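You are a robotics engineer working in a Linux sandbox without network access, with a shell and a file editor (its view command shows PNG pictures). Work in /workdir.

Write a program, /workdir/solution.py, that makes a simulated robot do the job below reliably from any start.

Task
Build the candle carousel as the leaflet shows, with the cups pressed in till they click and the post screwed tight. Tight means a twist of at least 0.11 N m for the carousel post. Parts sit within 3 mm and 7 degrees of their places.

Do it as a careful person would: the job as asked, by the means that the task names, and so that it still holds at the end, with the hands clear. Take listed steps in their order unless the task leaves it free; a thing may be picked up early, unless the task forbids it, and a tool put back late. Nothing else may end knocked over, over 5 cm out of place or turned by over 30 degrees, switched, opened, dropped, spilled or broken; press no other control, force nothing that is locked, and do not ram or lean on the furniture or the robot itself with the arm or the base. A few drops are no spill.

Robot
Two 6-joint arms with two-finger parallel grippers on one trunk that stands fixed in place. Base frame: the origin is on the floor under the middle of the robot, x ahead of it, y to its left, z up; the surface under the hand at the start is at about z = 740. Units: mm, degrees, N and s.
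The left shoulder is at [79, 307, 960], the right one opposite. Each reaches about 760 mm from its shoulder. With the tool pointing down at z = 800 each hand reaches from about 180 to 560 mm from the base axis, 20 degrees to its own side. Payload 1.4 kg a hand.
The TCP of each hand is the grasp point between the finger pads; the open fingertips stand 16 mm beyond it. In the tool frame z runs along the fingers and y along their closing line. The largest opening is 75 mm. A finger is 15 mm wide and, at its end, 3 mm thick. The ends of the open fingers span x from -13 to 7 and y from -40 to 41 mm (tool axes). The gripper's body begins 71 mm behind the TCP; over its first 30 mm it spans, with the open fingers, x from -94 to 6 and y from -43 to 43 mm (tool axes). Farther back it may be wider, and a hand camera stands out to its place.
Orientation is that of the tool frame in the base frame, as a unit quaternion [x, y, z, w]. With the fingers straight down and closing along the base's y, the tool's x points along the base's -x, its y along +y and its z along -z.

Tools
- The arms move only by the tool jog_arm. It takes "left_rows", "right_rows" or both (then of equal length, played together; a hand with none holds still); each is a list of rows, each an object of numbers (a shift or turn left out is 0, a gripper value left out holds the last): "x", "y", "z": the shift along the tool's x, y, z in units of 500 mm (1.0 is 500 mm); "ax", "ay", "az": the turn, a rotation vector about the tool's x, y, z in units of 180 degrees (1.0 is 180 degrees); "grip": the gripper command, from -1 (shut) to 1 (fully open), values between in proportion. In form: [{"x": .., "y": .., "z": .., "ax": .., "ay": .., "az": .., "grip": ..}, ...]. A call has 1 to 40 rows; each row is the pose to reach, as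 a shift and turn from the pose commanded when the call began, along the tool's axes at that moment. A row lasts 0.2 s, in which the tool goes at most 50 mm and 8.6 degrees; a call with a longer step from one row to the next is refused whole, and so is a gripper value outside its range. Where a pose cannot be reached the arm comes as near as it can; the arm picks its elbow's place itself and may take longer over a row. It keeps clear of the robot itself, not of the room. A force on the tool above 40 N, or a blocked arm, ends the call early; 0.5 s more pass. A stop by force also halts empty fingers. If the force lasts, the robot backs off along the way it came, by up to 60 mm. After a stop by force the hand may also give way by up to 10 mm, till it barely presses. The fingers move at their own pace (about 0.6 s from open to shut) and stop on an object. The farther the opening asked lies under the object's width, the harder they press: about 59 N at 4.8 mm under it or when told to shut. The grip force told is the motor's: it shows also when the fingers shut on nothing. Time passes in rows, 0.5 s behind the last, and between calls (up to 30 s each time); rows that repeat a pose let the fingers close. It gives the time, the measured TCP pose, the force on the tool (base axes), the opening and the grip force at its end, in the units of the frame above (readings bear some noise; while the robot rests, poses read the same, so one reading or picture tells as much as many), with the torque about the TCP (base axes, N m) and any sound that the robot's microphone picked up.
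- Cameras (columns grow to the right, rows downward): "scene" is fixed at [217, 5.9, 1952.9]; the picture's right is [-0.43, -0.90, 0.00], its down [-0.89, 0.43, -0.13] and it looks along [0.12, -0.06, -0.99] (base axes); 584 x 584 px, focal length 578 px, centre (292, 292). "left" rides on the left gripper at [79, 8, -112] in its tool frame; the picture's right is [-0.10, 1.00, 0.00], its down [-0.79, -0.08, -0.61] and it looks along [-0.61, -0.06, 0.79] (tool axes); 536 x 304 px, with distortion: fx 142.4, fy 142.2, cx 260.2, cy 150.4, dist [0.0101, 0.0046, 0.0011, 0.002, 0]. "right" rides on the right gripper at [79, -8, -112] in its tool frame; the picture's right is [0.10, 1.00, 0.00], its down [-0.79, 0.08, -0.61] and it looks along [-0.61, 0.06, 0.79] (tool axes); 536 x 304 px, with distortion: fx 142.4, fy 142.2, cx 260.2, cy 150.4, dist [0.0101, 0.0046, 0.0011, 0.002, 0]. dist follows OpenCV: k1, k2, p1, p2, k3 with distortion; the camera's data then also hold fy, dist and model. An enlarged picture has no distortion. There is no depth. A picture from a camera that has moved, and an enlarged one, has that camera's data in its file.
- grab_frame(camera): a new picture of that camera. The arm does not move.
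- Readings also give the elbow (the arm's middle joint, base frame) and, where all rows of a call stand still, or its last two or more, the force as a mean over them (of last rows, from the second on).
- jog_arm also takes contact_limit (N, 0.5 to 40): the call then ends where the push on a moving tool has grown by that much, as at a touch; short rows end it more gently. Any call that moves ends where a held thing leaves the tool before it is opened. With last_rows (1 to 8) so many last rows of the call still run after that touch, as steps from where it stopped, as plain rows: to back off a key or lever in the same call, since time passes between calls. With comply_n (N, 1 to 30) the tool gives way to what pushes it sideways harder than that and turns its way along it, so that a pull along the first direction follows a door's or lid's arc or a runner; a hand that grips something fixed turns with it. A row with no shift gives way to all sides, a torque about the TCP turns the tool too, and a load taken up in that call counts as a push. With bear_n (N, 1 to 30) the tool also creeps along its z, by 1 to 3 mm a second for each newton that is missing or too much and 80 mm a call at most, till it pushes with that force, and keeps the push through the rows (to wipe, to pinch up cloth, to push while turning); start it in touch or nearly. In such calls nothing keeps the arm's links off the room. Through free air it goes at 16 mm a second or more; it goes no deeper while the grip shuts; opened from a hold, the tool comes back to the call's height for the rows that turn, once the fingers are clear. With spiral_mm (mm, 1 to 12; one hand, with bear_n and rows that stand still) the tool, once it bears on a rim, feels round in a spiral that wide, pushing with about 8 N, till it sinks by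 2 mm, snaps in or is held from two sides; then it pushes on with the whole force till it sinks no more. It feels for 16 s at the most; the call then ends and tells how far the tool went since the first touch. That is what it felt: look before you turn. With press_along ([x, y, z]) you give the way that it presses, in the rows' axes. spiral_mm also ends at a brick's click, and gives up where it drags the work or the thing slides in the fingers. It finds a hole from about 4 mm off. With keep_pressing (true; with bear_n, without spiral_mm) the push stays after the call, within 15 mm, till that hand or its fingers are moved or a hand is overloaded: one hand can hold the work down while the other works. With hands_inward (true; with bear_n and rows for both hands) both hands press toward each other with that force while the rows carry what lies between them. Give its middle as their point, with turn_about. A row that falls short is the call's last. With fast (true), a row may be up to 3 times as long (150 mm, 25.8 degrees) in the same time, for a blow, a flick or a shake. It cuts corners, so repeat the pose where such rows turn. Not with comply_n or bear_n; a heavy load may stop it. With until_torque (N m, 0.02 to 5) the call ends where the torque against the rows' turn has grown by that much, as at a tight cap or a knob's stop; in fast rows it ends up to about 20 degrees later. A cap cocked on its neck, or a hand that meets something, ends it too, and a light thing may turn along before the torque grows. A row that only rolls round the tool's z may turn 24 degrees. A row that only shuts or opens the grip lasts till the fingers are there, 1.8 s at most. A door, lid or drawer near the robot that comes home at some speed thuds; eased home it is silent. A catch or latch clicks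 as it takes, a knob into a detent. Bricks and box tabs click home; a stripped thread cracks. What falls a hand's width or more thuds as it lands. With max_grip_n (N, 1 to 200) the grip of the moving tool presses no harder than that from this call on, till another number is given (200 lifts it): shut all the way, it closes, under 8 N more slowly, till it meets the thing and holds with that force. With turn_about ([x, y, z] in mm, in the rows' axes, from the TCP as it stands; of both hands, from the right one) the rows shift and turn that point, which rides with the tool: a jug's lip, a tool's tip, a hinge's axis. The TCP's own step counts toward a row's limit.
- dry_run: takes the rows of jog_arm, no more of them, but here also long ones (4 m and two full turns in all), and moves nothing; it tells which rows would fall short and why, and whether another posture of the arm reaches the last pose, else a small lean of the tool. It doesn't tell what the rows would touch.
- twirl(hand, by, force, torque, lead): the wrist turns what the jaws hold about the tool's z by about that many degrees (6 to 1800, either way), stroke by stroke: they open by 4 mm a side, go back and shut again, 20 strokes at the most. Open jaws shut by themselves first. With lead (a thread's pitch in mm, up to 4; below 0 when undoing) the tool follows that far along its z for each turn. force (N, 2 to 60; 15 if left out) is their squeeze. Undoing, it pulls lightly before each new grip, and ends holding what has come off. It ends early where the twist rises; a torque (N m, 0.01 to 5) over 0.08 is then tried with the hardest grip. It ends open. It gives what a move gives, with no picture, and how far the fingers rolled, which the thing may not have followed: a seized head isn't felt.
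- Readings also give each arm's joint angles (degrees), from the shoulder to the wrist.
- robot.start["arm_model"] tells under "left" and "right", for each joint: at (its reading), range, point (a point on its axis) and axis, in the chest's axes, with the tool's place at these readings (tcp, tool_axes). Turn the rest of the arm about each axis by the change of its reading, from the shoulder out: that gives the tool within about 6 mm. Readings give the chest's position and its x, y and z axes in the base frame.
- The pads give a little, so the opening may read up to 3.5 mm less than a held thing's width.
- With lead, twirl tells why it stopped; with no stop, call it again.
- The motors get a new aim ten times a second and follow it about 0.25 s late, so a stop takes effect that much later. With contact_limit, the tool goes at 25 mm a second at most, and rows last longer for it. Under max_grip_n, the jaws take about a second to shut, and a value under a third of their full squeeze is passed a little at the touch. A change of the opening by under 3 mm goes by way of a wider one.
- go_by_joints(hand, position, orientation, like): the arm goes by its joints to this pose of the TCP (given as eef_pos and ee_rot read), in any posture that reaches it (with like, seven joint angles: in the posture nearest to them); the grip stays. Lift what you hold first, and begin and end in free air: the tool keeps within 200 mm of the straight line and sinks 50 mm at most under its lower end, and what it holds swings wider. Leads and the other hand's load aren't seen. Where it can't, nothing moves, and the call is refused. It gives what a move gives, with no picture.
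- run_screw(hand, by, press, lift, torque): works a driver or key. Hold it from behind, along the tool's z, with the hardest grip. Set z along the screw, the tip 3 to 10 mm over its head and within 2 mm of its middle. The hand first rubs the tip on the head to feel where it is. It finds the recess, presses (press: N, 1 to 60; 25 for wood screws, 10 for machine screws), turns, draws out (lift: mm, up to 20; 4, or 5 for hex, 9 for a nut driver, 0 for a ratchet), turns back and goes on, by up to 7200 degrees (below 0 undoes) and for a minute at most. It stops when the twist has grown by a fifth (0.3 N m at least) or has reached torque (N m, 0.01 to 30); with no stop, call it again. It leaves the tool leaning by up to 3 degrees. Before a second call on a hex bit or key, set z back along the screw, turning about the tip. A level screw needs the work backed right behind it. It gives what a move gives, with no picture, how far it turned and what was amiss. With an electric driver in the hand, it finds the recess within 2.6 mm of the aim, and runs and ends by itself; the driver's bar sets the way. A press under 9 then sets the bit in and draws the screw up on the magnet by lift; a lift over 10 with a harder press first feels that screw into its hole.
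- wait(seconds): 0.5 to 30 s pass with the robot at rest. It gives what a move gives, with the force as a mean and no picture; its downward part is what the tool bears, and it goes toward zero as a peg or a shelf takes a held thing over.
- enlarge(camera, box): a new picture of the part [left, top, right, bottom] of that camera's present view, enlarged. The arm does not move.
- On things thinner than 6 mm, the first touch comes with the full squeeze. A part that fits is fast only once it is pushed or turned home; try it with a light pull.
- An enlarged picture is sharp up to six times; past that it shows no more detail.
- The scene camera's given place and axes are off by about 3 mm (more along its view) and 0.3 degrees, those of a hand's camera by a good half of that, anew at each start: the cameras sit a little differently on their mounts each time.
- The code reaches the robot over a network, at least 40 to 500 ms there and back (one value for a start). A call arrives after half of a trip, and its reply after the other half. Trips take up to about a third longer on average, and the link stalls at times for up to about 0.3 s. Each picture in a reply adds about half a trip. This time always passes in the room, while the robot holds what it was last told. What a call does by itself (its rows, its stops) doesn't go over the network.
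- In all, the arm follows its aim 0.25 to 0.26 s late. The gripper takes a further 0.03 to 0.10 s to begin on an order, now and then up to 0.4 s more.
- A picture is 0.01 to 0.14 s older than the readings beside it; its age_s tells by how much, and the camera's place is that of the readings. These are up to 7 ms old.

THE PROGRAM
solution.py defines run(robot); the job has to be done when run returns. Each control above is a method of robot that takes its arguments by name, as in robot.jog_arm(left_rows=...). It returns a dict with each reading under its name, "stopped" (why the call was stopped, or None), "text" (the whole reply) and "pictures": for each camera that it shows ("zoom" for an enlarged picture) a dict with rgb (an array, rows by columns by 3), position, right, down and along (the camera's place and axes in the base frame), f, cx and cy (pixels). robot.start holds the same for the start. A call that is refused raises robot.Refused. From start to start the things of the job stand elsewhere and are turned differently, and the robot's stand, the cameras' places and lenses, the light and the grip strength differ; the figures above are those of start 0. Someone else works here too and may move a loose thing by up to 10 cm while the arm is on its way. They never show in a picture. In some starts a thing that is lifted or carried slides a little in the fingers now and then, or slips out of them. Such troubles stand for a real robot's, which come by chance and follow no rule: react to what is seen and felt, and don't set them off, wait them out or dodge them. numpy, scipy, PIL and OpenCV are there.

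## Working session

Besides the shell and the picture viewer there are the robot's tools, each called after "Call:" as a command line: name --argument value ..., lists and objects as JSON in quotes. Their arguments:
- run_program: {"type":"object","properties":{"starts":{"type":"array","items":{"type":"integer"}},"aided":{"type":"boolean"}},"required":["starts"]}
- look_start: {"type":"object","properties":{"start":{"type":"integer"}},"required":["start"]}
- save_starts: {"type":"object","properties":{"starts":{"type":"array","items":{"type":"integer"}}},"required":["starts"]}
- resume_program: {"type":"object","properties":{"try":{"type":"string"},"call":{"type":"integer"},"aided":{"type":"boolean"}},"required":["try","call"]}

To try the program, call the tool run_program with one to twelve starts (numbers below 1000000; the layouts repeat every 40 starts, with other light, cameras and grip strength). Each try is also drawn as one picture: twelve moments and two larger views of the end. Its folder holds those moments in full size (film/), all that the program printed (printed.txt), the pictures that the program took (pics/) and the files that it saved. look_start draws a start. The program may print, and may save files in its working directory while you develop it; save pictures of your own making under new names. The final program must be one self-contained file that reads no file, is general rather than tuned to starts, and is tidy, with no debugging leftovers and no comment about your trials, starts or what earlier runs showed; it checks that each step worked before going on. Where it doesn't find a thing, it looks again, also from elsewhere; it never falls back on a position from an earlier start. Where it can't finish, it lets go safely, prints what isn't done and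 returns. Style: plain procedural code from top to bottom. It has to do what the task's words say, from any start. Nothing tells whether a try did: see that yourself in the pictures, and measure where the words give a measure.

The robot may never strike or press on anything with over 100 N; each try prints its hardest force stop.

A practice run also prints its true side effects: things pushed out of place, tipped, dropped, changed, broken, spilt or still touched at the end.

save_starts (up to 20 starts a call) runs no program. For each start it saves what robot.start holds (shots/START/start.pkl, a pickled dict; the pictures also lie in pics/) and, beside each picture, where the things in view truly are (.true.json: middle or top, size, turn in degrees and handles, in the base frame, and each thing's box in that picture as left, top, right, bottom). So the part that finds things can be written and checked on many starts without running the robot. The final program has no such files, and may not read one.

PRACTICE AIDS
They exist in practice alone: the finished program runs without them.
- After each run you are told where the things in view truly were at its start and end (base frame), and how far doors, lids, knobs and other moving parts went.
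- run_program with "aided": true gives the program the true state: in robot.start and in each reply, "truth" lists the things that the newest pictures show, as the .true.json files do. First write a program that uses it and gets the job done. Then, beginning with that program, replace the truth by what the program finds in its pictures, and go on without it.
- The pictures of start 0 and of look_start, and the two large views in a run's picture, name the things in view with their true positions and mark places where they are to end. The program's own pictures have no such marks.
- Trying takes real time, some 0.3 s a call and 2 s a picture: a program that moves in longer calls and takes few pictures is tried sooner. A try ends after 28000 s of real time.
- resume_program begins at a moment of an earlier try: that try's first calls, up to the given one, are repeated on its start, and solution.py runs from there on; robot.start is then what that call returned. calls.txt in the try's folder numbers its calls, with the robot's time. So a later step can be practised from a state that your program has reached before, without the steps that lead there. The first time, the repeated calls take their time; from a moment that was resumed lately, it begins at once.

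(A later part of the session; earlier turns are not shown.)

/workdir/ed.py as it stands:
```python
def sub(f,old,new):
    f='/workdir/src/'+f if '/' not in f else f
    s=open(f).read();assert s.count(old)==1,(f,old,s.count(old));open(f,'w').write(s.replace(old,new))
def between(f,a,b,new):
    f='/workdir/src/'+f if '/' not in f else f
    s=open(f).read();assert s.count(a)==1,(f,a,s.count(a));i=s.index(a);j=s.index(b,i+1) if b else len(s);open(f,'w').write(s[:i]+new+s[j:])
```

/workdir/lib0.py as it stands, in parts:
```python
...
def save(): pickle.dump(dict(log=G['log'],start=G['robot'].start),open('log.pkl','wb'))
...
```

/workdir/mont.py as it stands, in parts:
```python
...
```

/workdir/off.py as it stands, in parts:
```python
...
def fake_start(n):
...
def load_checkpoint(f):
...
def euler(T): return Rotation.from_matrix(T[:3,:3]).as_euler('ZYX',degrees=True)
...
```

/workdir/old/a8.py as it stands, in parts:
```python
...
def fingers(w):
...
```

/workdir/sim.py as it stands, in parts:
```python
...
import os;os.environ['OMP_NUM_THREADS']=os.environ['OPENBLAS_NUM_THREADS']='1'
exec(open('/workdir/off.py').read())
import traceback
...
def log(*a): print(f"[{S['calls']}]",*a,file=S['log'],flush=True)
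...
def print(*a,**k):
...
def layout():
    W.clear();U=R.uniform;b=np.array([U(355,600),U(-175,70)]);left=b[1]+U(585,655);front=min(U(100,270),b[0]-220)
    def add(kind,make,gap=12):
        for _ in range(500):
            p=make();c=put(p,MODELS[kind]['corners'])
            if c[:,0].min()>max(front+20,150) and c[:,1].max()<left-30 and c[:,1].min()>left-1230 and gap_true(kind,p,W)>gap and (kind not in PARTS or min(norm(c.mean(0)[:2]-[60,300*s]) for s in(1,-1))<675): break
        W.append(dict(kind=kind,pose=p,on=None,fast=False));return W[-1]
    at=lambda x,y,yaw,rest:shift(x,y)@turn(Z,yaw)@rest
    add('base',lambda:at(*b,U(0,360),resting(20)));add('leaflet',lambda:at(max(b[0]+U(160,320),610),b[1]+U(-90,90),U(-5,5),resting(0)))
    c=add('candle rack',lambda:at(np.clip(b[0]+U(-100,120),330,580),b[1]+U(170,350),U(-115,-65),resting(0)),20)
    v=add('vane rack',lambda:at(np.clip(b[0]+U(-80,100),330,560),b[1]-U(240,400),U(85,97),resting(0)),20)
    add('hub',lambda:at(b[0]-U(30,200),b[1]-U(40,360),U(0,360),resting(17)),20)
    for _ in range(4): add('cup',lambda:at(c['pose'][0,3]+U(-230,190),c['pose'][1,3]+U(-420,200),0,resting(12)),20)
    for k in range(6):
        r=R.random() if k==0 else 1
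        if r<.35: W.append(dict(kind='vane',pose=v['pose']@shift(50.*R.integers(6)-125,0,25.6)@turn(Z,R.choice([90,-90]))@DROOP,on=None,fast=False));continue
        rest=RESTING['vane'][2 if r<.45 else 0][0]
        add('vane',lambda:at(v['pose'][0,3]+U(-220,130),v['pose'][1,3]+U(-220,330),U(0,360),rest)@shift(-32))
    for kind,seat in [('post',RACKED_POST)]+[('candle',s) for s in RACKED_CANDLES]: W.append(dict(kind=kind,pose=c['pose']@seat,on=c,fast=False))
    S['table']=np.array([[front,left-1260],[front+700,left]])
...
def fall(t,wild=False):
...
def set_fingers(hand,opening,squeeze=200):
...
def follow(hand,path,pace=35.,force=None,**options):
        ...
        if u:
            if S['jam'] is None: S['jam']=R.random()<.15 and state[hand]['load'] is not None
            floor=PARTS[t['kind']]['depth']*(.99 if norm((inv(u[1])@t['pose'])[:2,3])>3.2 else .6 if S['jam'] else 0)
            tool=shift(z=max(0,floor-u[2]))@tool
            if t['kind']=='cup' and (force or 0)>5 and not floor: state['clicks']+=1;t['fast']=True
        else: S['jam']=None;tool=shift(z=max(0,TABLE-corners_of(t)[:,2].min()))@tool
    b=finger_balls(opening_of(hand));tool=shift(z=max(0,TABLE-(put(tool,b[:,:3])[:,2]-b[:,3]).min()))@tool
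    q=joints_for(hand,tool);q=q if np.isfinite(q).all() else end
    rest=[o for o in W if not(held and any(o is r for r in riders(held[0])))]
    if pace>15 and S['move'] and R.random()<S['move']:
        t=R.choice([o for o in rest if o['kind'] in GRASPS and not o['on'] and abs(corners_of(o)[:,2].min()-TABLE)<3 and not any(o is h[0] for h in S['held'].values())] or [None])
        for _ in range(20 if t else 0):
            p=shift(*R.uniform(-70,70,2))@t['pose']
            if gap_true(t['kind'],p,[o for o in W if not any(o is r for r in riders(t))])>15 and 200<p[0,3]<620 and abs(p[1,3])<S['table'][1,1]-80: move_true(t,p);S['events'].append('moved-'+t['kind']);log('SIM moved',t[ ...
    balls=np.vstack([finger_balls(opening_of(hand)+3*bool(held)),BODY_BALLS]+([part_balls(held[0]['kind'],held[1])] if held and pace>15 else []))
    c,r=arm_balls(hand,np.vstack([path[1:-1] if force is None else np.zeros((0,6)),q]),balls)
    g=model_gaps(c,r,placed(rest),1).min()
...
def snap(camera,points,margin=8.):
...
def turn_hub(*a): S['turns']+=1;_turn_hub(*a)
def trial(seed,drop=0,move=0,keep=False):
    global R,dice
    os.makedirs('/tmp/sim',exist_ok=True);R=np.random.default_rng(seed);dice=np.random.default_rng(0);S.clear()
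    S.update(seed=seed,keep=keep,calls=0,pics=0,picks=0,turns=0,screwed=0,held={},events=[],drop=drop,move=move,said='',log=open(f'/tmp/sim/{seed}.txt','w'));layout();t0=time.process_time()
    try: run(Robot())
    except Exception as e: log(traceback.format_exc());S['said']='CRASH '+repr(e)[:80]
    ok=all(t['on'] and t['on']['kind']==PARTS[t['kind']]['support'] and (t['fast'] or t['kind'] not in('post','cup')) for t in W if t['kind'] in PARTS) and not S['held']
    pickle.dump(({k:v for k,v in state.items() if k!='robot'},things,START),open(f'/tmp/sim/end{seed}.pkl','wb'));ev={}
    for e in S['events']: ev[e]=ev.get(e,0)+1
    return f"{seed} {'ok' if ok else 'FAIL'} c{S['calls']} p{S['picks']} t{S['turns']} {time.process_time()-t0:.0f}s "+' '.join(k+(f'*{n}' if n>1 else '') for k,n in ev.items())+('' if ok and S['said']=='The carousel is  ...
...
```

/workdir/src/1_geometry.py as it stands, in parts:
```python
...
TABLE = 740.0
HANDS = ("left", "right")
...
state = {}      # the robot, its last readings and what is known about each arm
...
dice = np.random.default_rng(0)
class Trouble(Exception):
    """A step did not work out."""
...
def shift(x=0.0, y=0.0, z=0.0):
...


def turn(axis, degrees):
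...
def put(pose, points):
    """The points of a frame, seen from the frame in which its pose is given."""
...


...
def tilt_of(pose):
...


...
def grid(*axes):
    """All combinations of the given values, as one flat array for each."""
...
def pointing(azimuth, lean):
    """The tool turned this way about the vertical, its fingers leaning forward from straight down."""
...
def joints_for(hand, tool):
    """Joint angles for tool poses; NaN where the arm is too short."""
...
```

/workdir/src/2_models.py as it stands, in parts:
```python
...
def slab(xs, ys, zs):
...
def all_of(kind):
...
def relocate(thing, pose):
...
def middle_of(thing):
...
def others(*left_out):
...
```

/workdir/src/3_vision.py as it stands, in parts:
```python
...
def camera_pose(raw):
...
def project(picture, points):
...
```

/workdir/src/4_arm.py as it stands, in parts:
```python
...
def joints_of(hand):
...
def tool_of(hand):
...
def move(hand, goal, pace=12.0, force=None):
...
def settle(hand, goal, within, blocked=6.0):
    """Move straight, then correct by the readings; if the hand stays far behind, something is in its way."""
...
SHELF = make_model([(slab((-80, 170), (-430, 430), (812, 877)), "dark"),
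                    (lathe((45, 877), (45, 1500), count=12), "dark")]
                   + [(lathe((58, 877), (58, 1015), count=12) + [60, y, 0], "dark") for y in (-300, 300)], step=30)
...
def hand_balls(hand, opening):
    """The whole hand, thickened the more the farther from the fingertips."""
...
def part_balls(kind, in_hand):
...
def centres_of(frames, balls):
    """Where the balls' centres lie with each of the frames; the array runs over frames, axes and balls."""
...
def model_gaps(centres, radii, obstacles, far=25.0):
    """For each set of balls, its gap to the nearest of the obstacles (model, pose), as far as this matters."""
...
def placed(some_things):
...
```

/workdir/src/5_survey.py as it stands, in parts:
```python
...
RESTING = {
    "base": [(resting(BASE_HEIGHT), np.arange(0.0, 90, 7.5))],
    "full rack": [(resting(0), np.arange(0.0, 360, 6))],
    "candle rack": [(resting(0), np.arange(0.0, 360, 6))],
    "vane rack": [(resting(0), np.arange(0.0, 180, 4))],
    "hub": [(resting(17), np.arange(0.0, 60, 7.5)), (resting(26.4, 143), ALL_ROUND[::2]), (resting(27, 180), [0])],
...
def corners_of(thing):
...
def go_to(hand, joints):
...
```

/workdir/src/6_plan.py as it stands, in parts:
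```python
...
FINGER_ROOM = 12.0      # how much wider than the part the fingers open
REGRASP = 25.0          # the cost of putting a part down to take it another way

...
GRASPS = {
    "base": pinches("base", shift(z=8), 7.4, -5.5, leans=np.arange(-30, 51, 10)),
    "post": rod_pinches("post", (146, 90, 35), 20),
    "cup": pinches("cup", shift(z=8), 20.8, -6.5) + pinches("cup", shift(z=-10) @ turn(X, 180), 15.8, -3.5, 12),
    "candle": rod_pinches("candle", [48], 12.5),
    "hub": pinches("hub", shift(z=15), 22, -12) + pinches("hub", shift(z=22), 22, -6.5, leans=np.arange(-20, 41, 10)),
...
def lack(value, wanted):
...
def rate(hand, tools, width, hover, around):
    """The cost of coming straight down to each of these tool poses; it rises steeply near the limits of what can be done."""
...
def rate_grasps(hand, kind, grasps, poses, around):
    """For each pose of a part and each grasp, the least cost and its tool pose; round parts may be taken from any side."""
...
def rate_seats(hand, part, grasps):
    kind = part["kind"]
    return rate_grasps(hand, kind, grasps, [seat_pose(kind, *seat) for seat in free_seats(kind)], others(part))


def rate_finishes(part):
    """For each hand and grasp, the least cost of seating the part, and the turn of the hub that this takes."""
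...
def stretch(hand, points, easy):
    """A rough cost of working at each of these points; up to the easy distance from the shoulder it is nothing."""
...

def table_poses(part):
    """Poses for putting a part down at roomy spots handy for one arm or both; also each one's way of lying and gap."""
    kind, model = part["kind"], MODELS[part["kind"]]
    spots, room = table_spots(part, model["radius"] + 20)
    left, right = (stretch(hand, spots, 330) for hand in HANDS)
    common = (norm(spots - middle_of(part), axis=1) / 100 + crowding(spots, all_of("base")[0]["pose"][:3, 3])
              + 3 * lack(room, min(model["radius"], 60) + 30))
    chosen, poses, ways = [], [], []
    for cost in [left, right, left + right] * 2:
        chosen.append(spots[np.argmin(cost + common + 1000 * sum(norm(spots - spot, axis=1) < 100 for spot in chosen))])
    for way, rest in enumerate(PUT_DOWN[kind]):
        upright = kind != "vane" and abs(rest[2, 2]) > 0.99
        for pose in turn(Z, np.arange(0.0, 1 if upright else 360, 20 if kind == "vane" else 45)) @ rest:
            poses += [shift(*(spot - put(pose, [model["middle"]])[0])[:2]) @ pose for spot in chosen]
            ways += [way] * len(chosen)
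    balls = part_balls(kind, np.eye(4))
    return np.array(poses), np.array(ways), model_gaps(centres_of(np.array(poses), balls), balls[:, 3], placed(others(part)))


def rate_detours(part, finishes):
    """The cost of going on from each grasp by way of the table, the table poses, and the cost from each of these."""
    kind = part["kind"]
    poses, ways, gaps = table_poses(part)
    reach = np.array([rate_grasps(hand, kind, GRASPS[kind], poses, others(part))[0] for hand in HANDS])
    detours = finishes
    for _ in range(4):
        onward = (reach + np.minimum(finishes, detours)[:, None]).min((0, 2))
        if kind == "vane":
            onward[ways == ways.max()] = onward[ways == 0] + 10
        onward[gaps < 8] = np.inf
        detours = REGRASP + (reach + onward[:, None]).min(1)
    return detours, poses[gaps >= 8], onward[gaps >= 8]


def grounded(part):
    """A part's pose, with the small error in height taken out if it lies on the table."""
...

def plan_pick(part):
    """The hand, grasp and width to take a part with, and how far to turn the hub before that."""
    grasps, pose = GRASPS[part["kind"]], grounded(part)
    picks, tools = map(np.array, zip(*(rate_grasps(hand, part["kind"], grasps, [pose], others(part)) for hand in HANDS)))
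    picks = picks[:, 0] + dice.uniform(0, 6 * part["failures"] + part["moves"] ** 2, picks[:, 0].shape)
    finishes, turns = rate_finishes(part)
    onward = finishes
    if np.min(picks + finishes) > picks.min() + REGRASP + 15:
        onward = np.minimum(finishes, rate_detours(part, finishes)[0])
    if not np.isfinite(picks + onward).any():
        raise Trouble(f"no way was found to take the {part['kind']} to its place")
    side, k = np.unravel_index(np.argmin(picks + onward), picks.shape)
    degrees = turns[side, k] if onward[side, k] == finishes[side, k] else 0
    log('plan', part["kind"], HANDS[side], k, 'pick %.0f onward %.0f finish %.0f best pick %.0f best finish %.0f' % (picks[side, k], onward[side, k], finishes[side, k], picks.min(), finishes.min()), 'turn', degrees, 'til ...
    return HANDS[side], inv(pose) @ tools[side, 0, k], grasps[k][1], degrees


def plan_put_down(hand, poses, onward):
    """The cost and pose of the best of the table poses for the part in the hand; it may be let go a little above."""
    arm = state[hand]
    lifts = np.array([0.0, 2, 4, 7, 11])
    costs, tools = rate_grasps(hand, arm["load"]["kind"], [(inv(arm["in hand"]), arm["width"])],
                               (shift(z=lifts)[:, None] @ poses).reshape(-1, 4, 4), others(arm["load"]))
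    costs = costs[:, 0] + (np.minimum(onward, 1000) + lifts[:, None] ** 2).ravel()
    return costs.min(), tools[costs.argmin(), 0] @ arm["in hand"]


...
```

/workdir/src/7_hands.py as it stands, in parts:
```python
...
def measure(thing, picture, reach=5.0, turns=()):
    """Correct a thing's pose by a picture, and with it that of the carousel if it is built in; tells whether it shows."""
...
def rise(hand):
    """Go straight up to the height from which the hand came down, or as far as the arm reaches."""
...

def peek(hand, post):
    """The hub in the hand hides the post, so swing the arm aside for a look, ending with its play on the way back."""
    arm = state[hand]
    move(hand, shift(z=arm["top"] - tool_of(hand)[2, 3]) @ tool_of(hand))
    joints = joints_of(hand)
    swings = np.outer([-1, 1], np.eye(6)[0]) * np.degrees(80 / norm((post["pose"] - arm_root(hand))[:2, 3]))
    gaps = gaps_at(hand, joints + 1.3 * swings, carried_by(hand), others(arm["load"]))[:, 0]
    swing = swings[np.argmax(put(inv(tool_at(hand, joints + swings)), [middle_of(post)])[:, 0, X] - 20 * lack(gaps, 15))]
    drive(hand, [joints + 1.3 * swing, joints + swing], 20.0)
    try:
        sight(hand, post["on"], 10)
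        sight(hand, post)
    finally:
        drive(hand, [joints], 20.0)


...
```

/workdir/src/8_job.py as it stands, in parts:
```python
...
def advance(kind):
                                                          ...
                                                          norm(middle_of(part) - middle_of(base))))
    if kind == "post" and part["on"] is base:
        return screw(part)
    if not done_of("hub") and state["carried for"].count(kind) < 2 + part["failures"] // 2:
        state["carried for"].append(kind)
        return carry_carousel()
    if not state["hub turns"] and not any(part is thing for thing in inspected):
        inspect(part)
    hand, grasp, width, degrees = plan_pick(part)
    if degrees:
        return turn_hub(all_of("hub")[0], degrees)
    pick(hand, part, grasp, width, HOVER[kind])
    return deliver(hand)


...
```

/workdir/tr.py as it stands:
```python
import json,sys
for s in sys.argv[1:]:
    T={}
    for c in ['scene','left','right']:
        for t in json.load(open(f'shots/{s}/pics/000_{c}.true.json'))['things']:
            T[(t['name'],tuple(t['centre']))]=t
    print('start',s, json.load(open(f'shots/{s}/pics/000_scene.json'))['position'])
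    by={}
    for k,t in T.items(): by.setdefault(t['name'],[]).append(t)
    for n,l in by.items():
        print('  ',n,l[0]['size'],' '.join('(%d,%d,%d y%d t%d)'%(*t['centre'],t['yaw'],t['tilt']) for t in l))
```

```bash
cd /workdir; cat > /tmp/p10.py <<'E'
exec(open('/workdir/off.py').read())
fake_start(9);state['floor']=TABLE;state['wall']=700
G=GRASPS['vane']
for w in (0,2):
    rest=RESTING['vane'][w][0];o={}
    for k,(g,wd) in enumerate(G):
        t=rest@g;b=hand_balls('right',wd+12);h=(put(t,b[:,:3])[:,2]-b[:,3]).min()-TABLE
        if h>-1.5 and t[2,2]<0: o.setdefault((wd,int(round(np.degrees(np.arctan2(t[1,2],t[0,2]))/45)*45),'up' if t[2,0]>0 else 'dn'),[]).append(int(180-tilt_of(t)))
    print('way',w,{k:(min(v),max(v)) for k,v in sorted(o.items())})
    ds=np.arange(520,700,10.)
    print(' max reach of middle by yaw',[int(max([0]+list(ds[rate_grasps('right','vane',G,shift(60+ds,-300,0)@turn(Z,y)@rest@shift(-32),[])[0].min(1)<70]))) for y in range(0,360,15)])
    xs=np.arange(170,300,10.)
    for yy in (0,-100,-200,-350):
        print(' min x at y',yy,[int(min([999]+list(xs[np.min([rate_grasps(h,'vane',G,shift(xs,yy,0)@turn(Z,y)@rest@shift(-32),[])[0].min(1) for h in HANDS],0)<70]))) for y in range(0,360,20)])
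for kind in ('cup','hub'):
    rest=RESTING[kind][0][0];ds=np.arange(520,760,10.);xs=np.arange(150,300,5.)
    print(kind,max(ds[rate_grasps('right',kind,GRASPS[kind],shift(60+ds,-300,0)@rest,[])[0].min(1)<70]),[min(xs[np.min([rate_grasps(h,kind,GRASPS[kind],shift(xs,yy,0)@rest,[])[0].min(1) for h in HANDS],0)<70]) for yy in (0,100,200,250,300,370,450)])
E
python /tmp/p10.py; python tr.py 4 15 16 | grep -E "vane|cup|hub" | cut -c1-200
```

```text
way 0 {(16, -90, 'dn'): (14, 52), (16, -90, 'up'): (17, 39), (16, -45, 'dn'): (8, 8), (16, -45, 'up'): (4, 10), (16, 45, 'dn'): (6, 6), (16, 90, 'dn'): (13, 43), (31, 0, 'dn'): (5, 50), (31, 0, 'up'): (9, 9), (31, 180, 'dn'): (4, 50), (31, 180, 'up'): (10, 10)}
 max reach of middle by yaw [570, 590, 640, 670, 680, 690, 680, 660, 630, 590, 540, 0, 0, 0, 530, 570, 600, 620, 640, 650, 650, 640, 620, 590]
 min x at y 0 [270, 270, 270, 260, 999, 260, 220, 210, 200, 190, 170, 170, 170, 170, 170, 180, 210, 240]
 min x at y -100 [270, 270, 270, 999, 999, 250, 220, 210, 200, 190, 170, 170, 170, 170, 170, 180, 210, 240]
 min x at y -200 [270, 280, 999, 999, 999, 999, 280, 210, 200, 190, 170, 170, 170, 170, 170, 180, 210, 240]
 min x at y -350 [270, 290, 999, 999, 999, 999, 240, 200, 200, 190, 170, 170, 170, 170, 170, 180, 210, 240]
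way 2 {(16, -135, 'dn'): (7, 12), (16, -135, 'up'): (8, 14), (16, -90, 'dn'): (19, 48), (16, -90, 'up'): (21, 36), (16, 90, 'dn'): (18, 47), (16, 90, 'up'): (20, 35), (16, 135, 'dn'): (11, 11), (16, 135, 'up'): (8, 13), (16, 180, 'dn'): (6, 6)}
 max reach of middle by yaw [520, 550, 600, 630, 650, 670, 670, 660, 640, 610, 580, 530, 0, 530, 580, 620, 650, 670, 680, 680, 660, 630, 600, 550]
 min x at y 0 [250, 230, 210, 190, 180, 170, 170, 170, 190, 200, 190, 170, 170, 180, 190, 200, 220, 240]
 min x at y -100 [250, 230, 210, 190, 180, 170, 170, 170, 180, 200, 190, 170, 170, 180, 190, 200, 220, 230]
 min x at y -200 [250, 230, 210, 190, 180, 170, 170, 170, 180, 200, 190, 170, 170, 180, 190, 200, 220, 230]
 min x at y -350 [250, 230, 210, 190, 180, 170, 170, 170, 180, 200, 190, 170, 170, 180, 190, 200, 220, 230]
cup 680.0 [np.float64(170.0), np.float64(170.0), np.float64(170.0), np.float64(170.0), np.float64(170.0), np.float64(170.0), np.float64(150.0)]
hub 670.0 [np.float64(180.0), np.float64(180.0), np.float64(180.0), np.float64(180.0), np.float64(180.0), np.float64(180.0), np.float64(150.0)]
   rotor hub [88.0, 88.0, 44.0] (258,-343,762 y-159 t0)
   rotor vane [80.0, 32.0, 35.0] (290,-470,750 y-137 t76) (203,-10,750 y106 t76) (479,-313,750 y160 t76) (377,-630,750 y-94 t76) (481,-424,750 y77 t76) (404,-541,770 y-3 t3)
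   candle cup [36.0, 36.0, 28.0] (275,188,754 y147 t0) (523,263,754 y-32 t0) (432,396,754 y-126 t0) (242,-214,754 y119 t0)
   rotor hub [88.0, 88.0, 44.0] (209,-241,762 y-24 t0)
   rotor vane [80.0, 32.0, 35.0] (227,-411,750 y144 t76) (509,-376,750 y-67 t76) (364,-235,750 y48 t76) (343,-582,750 y-5 t76) (251,-488,750 y-171 t76) (500,-494,750 y-64 t76)
   candle cup [36.0, 36.0, 28.0] (174,369,754 y0 t0) (223,285,754 y85 t0) (241,156,754 y77 t0) (190,3,754 y92 t0)
   rotor hub [88.0, 88.0, 44.0] (230,-296,762 y-93 t0)
   rotor vane [80.0, 32.0, 35.0] (253,-398,750 y-17 t76) (353,-555,750 y-153 t76) (408,-399,750 y-121 t76) (489,-394,750 y48 t76) (509,-319,750 y-29 t76) (379,-466,770 y-4 t3)
   candle cup [36.0, 36.0, 28.0] (274,242,754 y135 t0) (490,78,754 y32 t0) (188,193,754 y-176 t0) (251,-155,754 y53 t0)
```

```bash
cd /workdir; python - <<'E'
from ed import *
between('6_plan.py','def plan_pick(','def plan_put_down(','''def rate_picks(part, poses):
    """For each hand, pose of the part and grasp, the cost of taking it, and the tool pose."""
    kind = part["kind"]
    return map(np.array, zip(*(rate_grasps(hand, kind, GRASPS[kind], poses, others(part)) for hand in HANDS)))


def plan_pick(part):
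    """The hand, grasp and width to take a part with, and how far to turn the hub before that; None if it must be nudged."""
    grasps, pose = GRASPS[part["kind"]], grounded(part)
    picks, tools = rate_picks(part, [pose])
    lying = not part["on"] and corners_of(part)[:, 2].min() < TABLE + 6
    if lying and picks.min() > 100 + 40 * part["moves"]:
        return None
    picks = picks[:, 0] + dice.uniform(0, 6 * part["failures"] + part["moves"] ** 2, picks[:, 0].shape)
    finishes, turns = rate_finishes(part)
    onward = finishes
    if np.min(picks + finishes) > picks.min() + REGRASP + 15:
        onward = np.minimum(finishes, rate_detours(part, finishes)[0])
    if not np.isfinite(picks + onward).any():
        raise Trouble(f"no way was found to take the {part['kind']} to its place")
    side, k = np.unravel_index(np.argmin(picks + onward), picks.shape)
    degrees = turns[side, k] if onward[side, k] == finishes[side, k] else 0
    log('plan', part["kind"], HANDS[side], k, 'pick %.0f onward %.0f finish %.0f best pick %.0f best finish %.0f' % (picks[side, k], onward[side, k], finishes[side, k], picks.min(), finishes.min()), 'turn', degrees, 'tilts', round(180 - tilt_of(tools[side, 0, k])), round(180 - tilt_of(grasps[k][0])))  # DEV
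    return HANDS[side], inv(pose) @ tools[side, 0, k], grasps[k][1], degrees


def plan_nudge(part):
    """Hand, first and last tool pose and likely outcome of sweeping one end of a part along the table with shut fingers."""
    middle, sizes, angle = cv2.minAreaRect(corners_of(part)[:, :2].astype(np.float32))
    half = abs(sizes[0] - sizes[1]) / 2 + 1
    end, way = grid((0, 180), np.arange(0.0, 360, 30))
    ends = shift(*middle, TABLE + 3) @ turn(Z, angle + 90 * (sizes[1] > sizes[0]) + end) @ shift(half)
    swing = np.degrees(np.arctan2(NUDGE * np.sin(np.radians(way)), 2 * half))
    outcomes = ends @ turn(Z, way) @ shift(NUDGE) @ turn(Z, swing - way) @ inv(ends) @ grounded(part)
    picks, _ = rate_picks(part, outcomes)
    remote = np.min([stretch(hand, outcomes[:, :3, 3], 330) for hand in HANDS], 0) + 3 * lack(outcomes[:, X, 3], 260)
    afterwards = np.minimum(picks.min((0, 2)), 200) + remote / 3 + 10 * lack(part_gaps(part, outcomes), 8)
    k, back, azimuth, lean = grid(np.arange(len(way)), np.arange(12, 70, 8), np.arange(-150, 151, 30), (-15, 0, 20, 35, 50))
    sweeps = (ends @ turn(Z, way))[k] @ shift(np.array([-back, NUDGE + 8 - back]))
    tools = shift(*np.moveaxis(sweeps[..., :3, 3], -1, 0)) @ pointing(azimuth, lean) @ shift(z=-15) 
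    tools[..., Z, 3] += 0.1 * abs(lean)
    costs = np.array([rate(hand, tools[0], -FINGER_ROOM, 35, things) + rate(hand, tools[1], -FINGER_ROOM, 35, others(part))
                      for hand in HANDS]) / 2 + back + (afterwards + dice.uniform(0, 10 * part["moves"], len(way)))[k]
    side, best = np.unravel_index(costs.argmin(), costs.shape)
    if not np.isfinite(costs[side, best]):
        raise Trouble(f"a {part['kind']} lies where it cannot be taken")
    log('nudge', part["kind"], middle_of(part), HANDS[side], 'cost %.0f' % costs[side, best], 'pick then %.0f' % picks.min((0, 2))[k[best]], end[k[best]], way[k[best]], back[best], lean[best])  # DEV
    return HANDS[side], *tools[:, best], outcomes[k[best]]


''')
sub('6_plan.py',"shift(z=-15) \n","shift(z=-15)\n")
sub('6_plan.py','''REGRASP = 25.0 ''','''NUDGE = 45.0            # how far a part that cannot be taken is swept
REGRASP = 25.0 ''')
between('6_plan.py','''    balls = part_balls(kind, np.eye(4))
    return np.array(poses)''','def rate_detours','''    return np.array(poses), np.array(ways), part_gaps(part, np.array(poses))


''')
sub('6_plan.py','def table_poses(','''def part_gaps(part, poses):
    balls = part_balls(part["kind"], np.eye(4))
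    return model_gaps(centres_of(poses, balls), balls[:, 3], placed(others(part)))


def table_poses(''')
sub('6_plan.py','''    kind = part["kind"]
    poses, ways, gaps = table_poses(part)
    reach = np.array([rate_grasps(hand, kind, GRASPS[kind], poses, others(part))[0] for hand in HANDS])
''','''    poses, ways, gaps = table_poses(part)
    reach, _ = rate_picks(part, poses)
''')
sub('6_plan.py','''        if kind == "vane":
            onward[ways ==''','''        if part["kind"] == "vane":
            onward[ways ==''')
sub('7_hands.py','def peek(','''def nudge(part):
    """Sweep a part that cannot be taken as it lies a little way along the table."""
    hand, start, end, outcome = plan_nudge(part)
    part["moves"] += 1
    set_fingers(hand, 0, 10)
    go_to(hand, joints_for(hand, shift(z=35) @ start))
    planned = middle_of(part)
    measure(part, snap(hand, corners_of(part), 13), 10)
    error = shift(*middle_of(part) - planned)
    state[hand].update(width=0.0, top=tool_of(hand)[2, 3])
    part["unsure"] = True
    settle(hand, error @ start, 2.0)
    move(hand, error @ end, 6.0)
    move(hand, error @ shift(*(start - end)[:3, 3] / 5) @ end)
    relocate(part, outcome)
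    rise(hand)


def peek(''')
sub('8_job.py','''    hand, grasp, width, degrees = plan_pick(part)
''','''    plan = plan_pick(part)
    if plan is None:
        return nudge(part)
    hand, grasp, width, degrees = plan
''')
sub('/workdir/sim.py','def trial(','''_nudge=nudge
def nudge(part):
    t=min([t for t in W if t['kind']==part['kind']],key=lambda t:norm(middle_of(t)-middle_of(part)));S['events'].append('nudge-'+part['kind']);S['ghost']=t
    try: _nudge(part)
    finally: S['ghost']=None
    t['pose']=part['pose']@shift(*R.normal(0,5,3));t['pose']=turn(Z,0)@shift(*t['pose'][:3,3])@turn(Z,R.normal(0,12))@shift(*-t['pose'][:3,3])@t['pose'];fall(t)
def trial(''')
sub('/workdir/sim.py',"rest=[o for o in W if not(held and","rest=[o for o in W if o is not S.get('ghost') and not(held and")
E
timeout 570 python sim.py 11,12,15,16,17,5 | cut -c1-250; grep -h nudge /tmp/sim/{11,12,15,16,17}.txt | cut -c1-150
```

```text
11 FAIL c713 p17 t4 113s T:no_way_was_found_to_take_vane_to_i*11 || Not built in: 1 x vane (no way was found to take the vane to its place).
12 FAIL c746 p19 t3 137s nudge-vane*12 T:a_vane_lies_where_it_cannot_be_tak*11 || Not built in: 1 x vane (a vane lies where it cannot be taken).
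15 ok c782 p19 t5 85s nudge-vane
16 FAIL c758 p18 t5 105s T:no_way_was_found_to_take_vane_to_i*11 || Not built in: 1 x vane (no way was found to take the vane to its place).
17 ok c897 p22 t6 115s nudge-vane
5 ok c936 p22 t4 97s T:post_is_not_where_it_was_seen*6
[546] nudge vane [196.79  47.68 746.25] left cost 342 pick then inf 0 60.0 68 -15
[694] nudge vane [ 658.04 -478.68  748.97] right cost 187 pick then 29 0 90.0 36 50
[784] nudge vane [ 630.35 -655.97  747.78] right cost 262 pick then 49 0 30.0 36 50
```

```bash
cd /workdir; cat > /tmp/p11.py <<'E'
exec(open('/workdir/off.py').read())
for s in (11,16):
    load_checkpoint(f'/tmp/sim/end{s}.pkl');p=[v for v in all_of('vane') if not v['done']][0]
    print(s,middle_of(p).round(),euler(p['pose']).round(),'base',all_of('base')[0]['pose'][:2,3],'rack',all_of('vane rack')[0]['pose'][:2,3])
    picks,_=rate_picks(p,[grounded(p)]);f=rate_finishes(p)[0];d=rate_detours(p,f)[0]
    for h in (0,1): print([(int(k),int(picks[h,0,k]),f[h,k].round(),d[h,k].round()) for k in np.flatnonzero(np.isfinite(picks[h,0]))][:10])
    print('free',[rate_grasps(h,'vane',GRASPS['vane'],[p['pose']],[])[0].min() for h in HANDS], 'only rack',[rate_grasps(h,'vane',GRASPS['vane'],[p['pose']],all_of('vane rack'))[0].min() for h in HANDS])
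load_checkpoint('/tmp/sim/first5.pkl');print(all_of('base')[0]['pose'][:2,3],joints_of('right'),euler(tool_of('right')),tool_of('right')[:3,3],put(inv(tool_of('right')),[middle_of(all_of('post')[0])]))
E
python /tmp/p11.py;  grep -A12 -m1 "plan hub" /tmp/sim/5.txt | cut -c1-130; grep -m1 layout /tmp/sim/12.txt
```

```text
11 [ 235. -247.  754.] [ 73.   8. 145.] base [319.99   1.54] rack [ 396.62 -400.19]
[]
[(67, 9, np.float64(inf), np.float64(inf)), (68, 5, np.float64(inf), np.float64(inf)), (69, 3, np.float64(inf), np.float64(inf)), (70, 18, np.float64(inf), np.float64(inf))]
free [np.float64(inf), np.float64(3.6480515854056206)] only rack [np.float64(inf), np.float64(3.6480515854056206)]
16 [ 338. -167.  756.] [-133.    6.  145.] base [299.36  20.1 ] rack [ 538.71 -333.81]
[(24, 23, np.float64(inf), np.float64(inf))]
[(17, 10, np.float64(inf), np.float64(inf)), (18, 7, np.float64(inf), np.float64(inf)), (19, 5, np.float64(inf), np.float64(inf)), (20, 3, np.float64(inf), np.float64(inf)), (24, 8, np.float64(inf), np.float64(inf)), (73, 13, np.float64(inf), np.float64(inf)), (74, 74, np.float64(inf), np.float64(inf))]
free [np.float64(7.09321941894349), np.float64(2.4115153954011856)] only rack [np.float64(7.09321941894349), np.float64(2.4115153954011856)]
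[280.01  19.94] [ 70.79  18.41  80.73  77.55 111.42 -99.35] [-10.46 -21.67 179.87] [ 278.65   20.13 1018.64] [[-58.59   0.1  150.43]]
[458] plan hub right 3 pick 3 onward 13 finish 13 best pick 0 best finish 3 turn 0.0 tilts 19 20
[468] seat costs [11.]
[475] TROUBLE the post is not where it was seen
[480] seat costs [14.]
[488] TROUBLE the post is not where it was seen
[493] seat costs [23.]
[501] TROUBLE the post is not where it was seen
[506] seat costs [28.]
[514] TROUBLE the post is not where it was seen
[519] seat costs [18.]
[527] TROUBLE the post is not where it was seen
[532] seat costs [26.]
[540] TROUBLE the post is not where it was seen
[0] layout base:416,56 leaflet:763,77 candle rack:513,381 vane rack:411,-255 hub:228,-65 cup:565,548 cup:671,507 cup:310,542 cup:616,371 vane:267,-401 vane:194,47 vane:526,-212 vane:232,-252 vane:501,-88 vane:254,45 post:477,304
```

```bash
cd /workdir; cat > /tmp/p12.py <<'E'
exec(open('/workdir/off.py').read())
ims=[]
for n in (0,4,15,16,9,13):
    fake_start(n);raw=state['robot'].start['pictures']['scene'];p=dict(eye=camera_pose(raw),f=raw['f'],centre=np.array([raw['cx'],raw['cy']]))
    im=cv2.resize(raw['rgb'],None,fx=2,fy=2,interpolation=cv2.INTER_CUBIC);px=project(p,SHELF['point'][SHELF['solid']==0])*2
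    c=project(p,slab((-80,170),(-430,430),(812,877)))*2
    for i in range(8):
        for b in (1,2,4):
            if not i&b: cv2.line(im,tuple(c[i].astype(int)),tuple(c[i|b].astype(int)),(0,255,0),1)
    m=np.clip(project(p,[(170,0,840)])[0]*2,300,868).astype(int);ims.append(im[m[1]-300:m[1]+300,m[0]-300:m[0]+300]);print(raw['position'])
Image.fromarray(np.vstack([np.hstack(ims[:3]),np.hstack(ims[3:])])).resize((1500,1000)).save('/tmp/m.png')
E
python /tmp/p12.py
```

```text
[ 217.     5.9 1952.9]
[  19.1   81.2 1891.9]
[   36.6 -1031.9  1325. ]
[ -351.9 -1900.8  2064.1]
[-150.8  338.1 1705.4]
[ 132.6 -104.3 1960.8]
```

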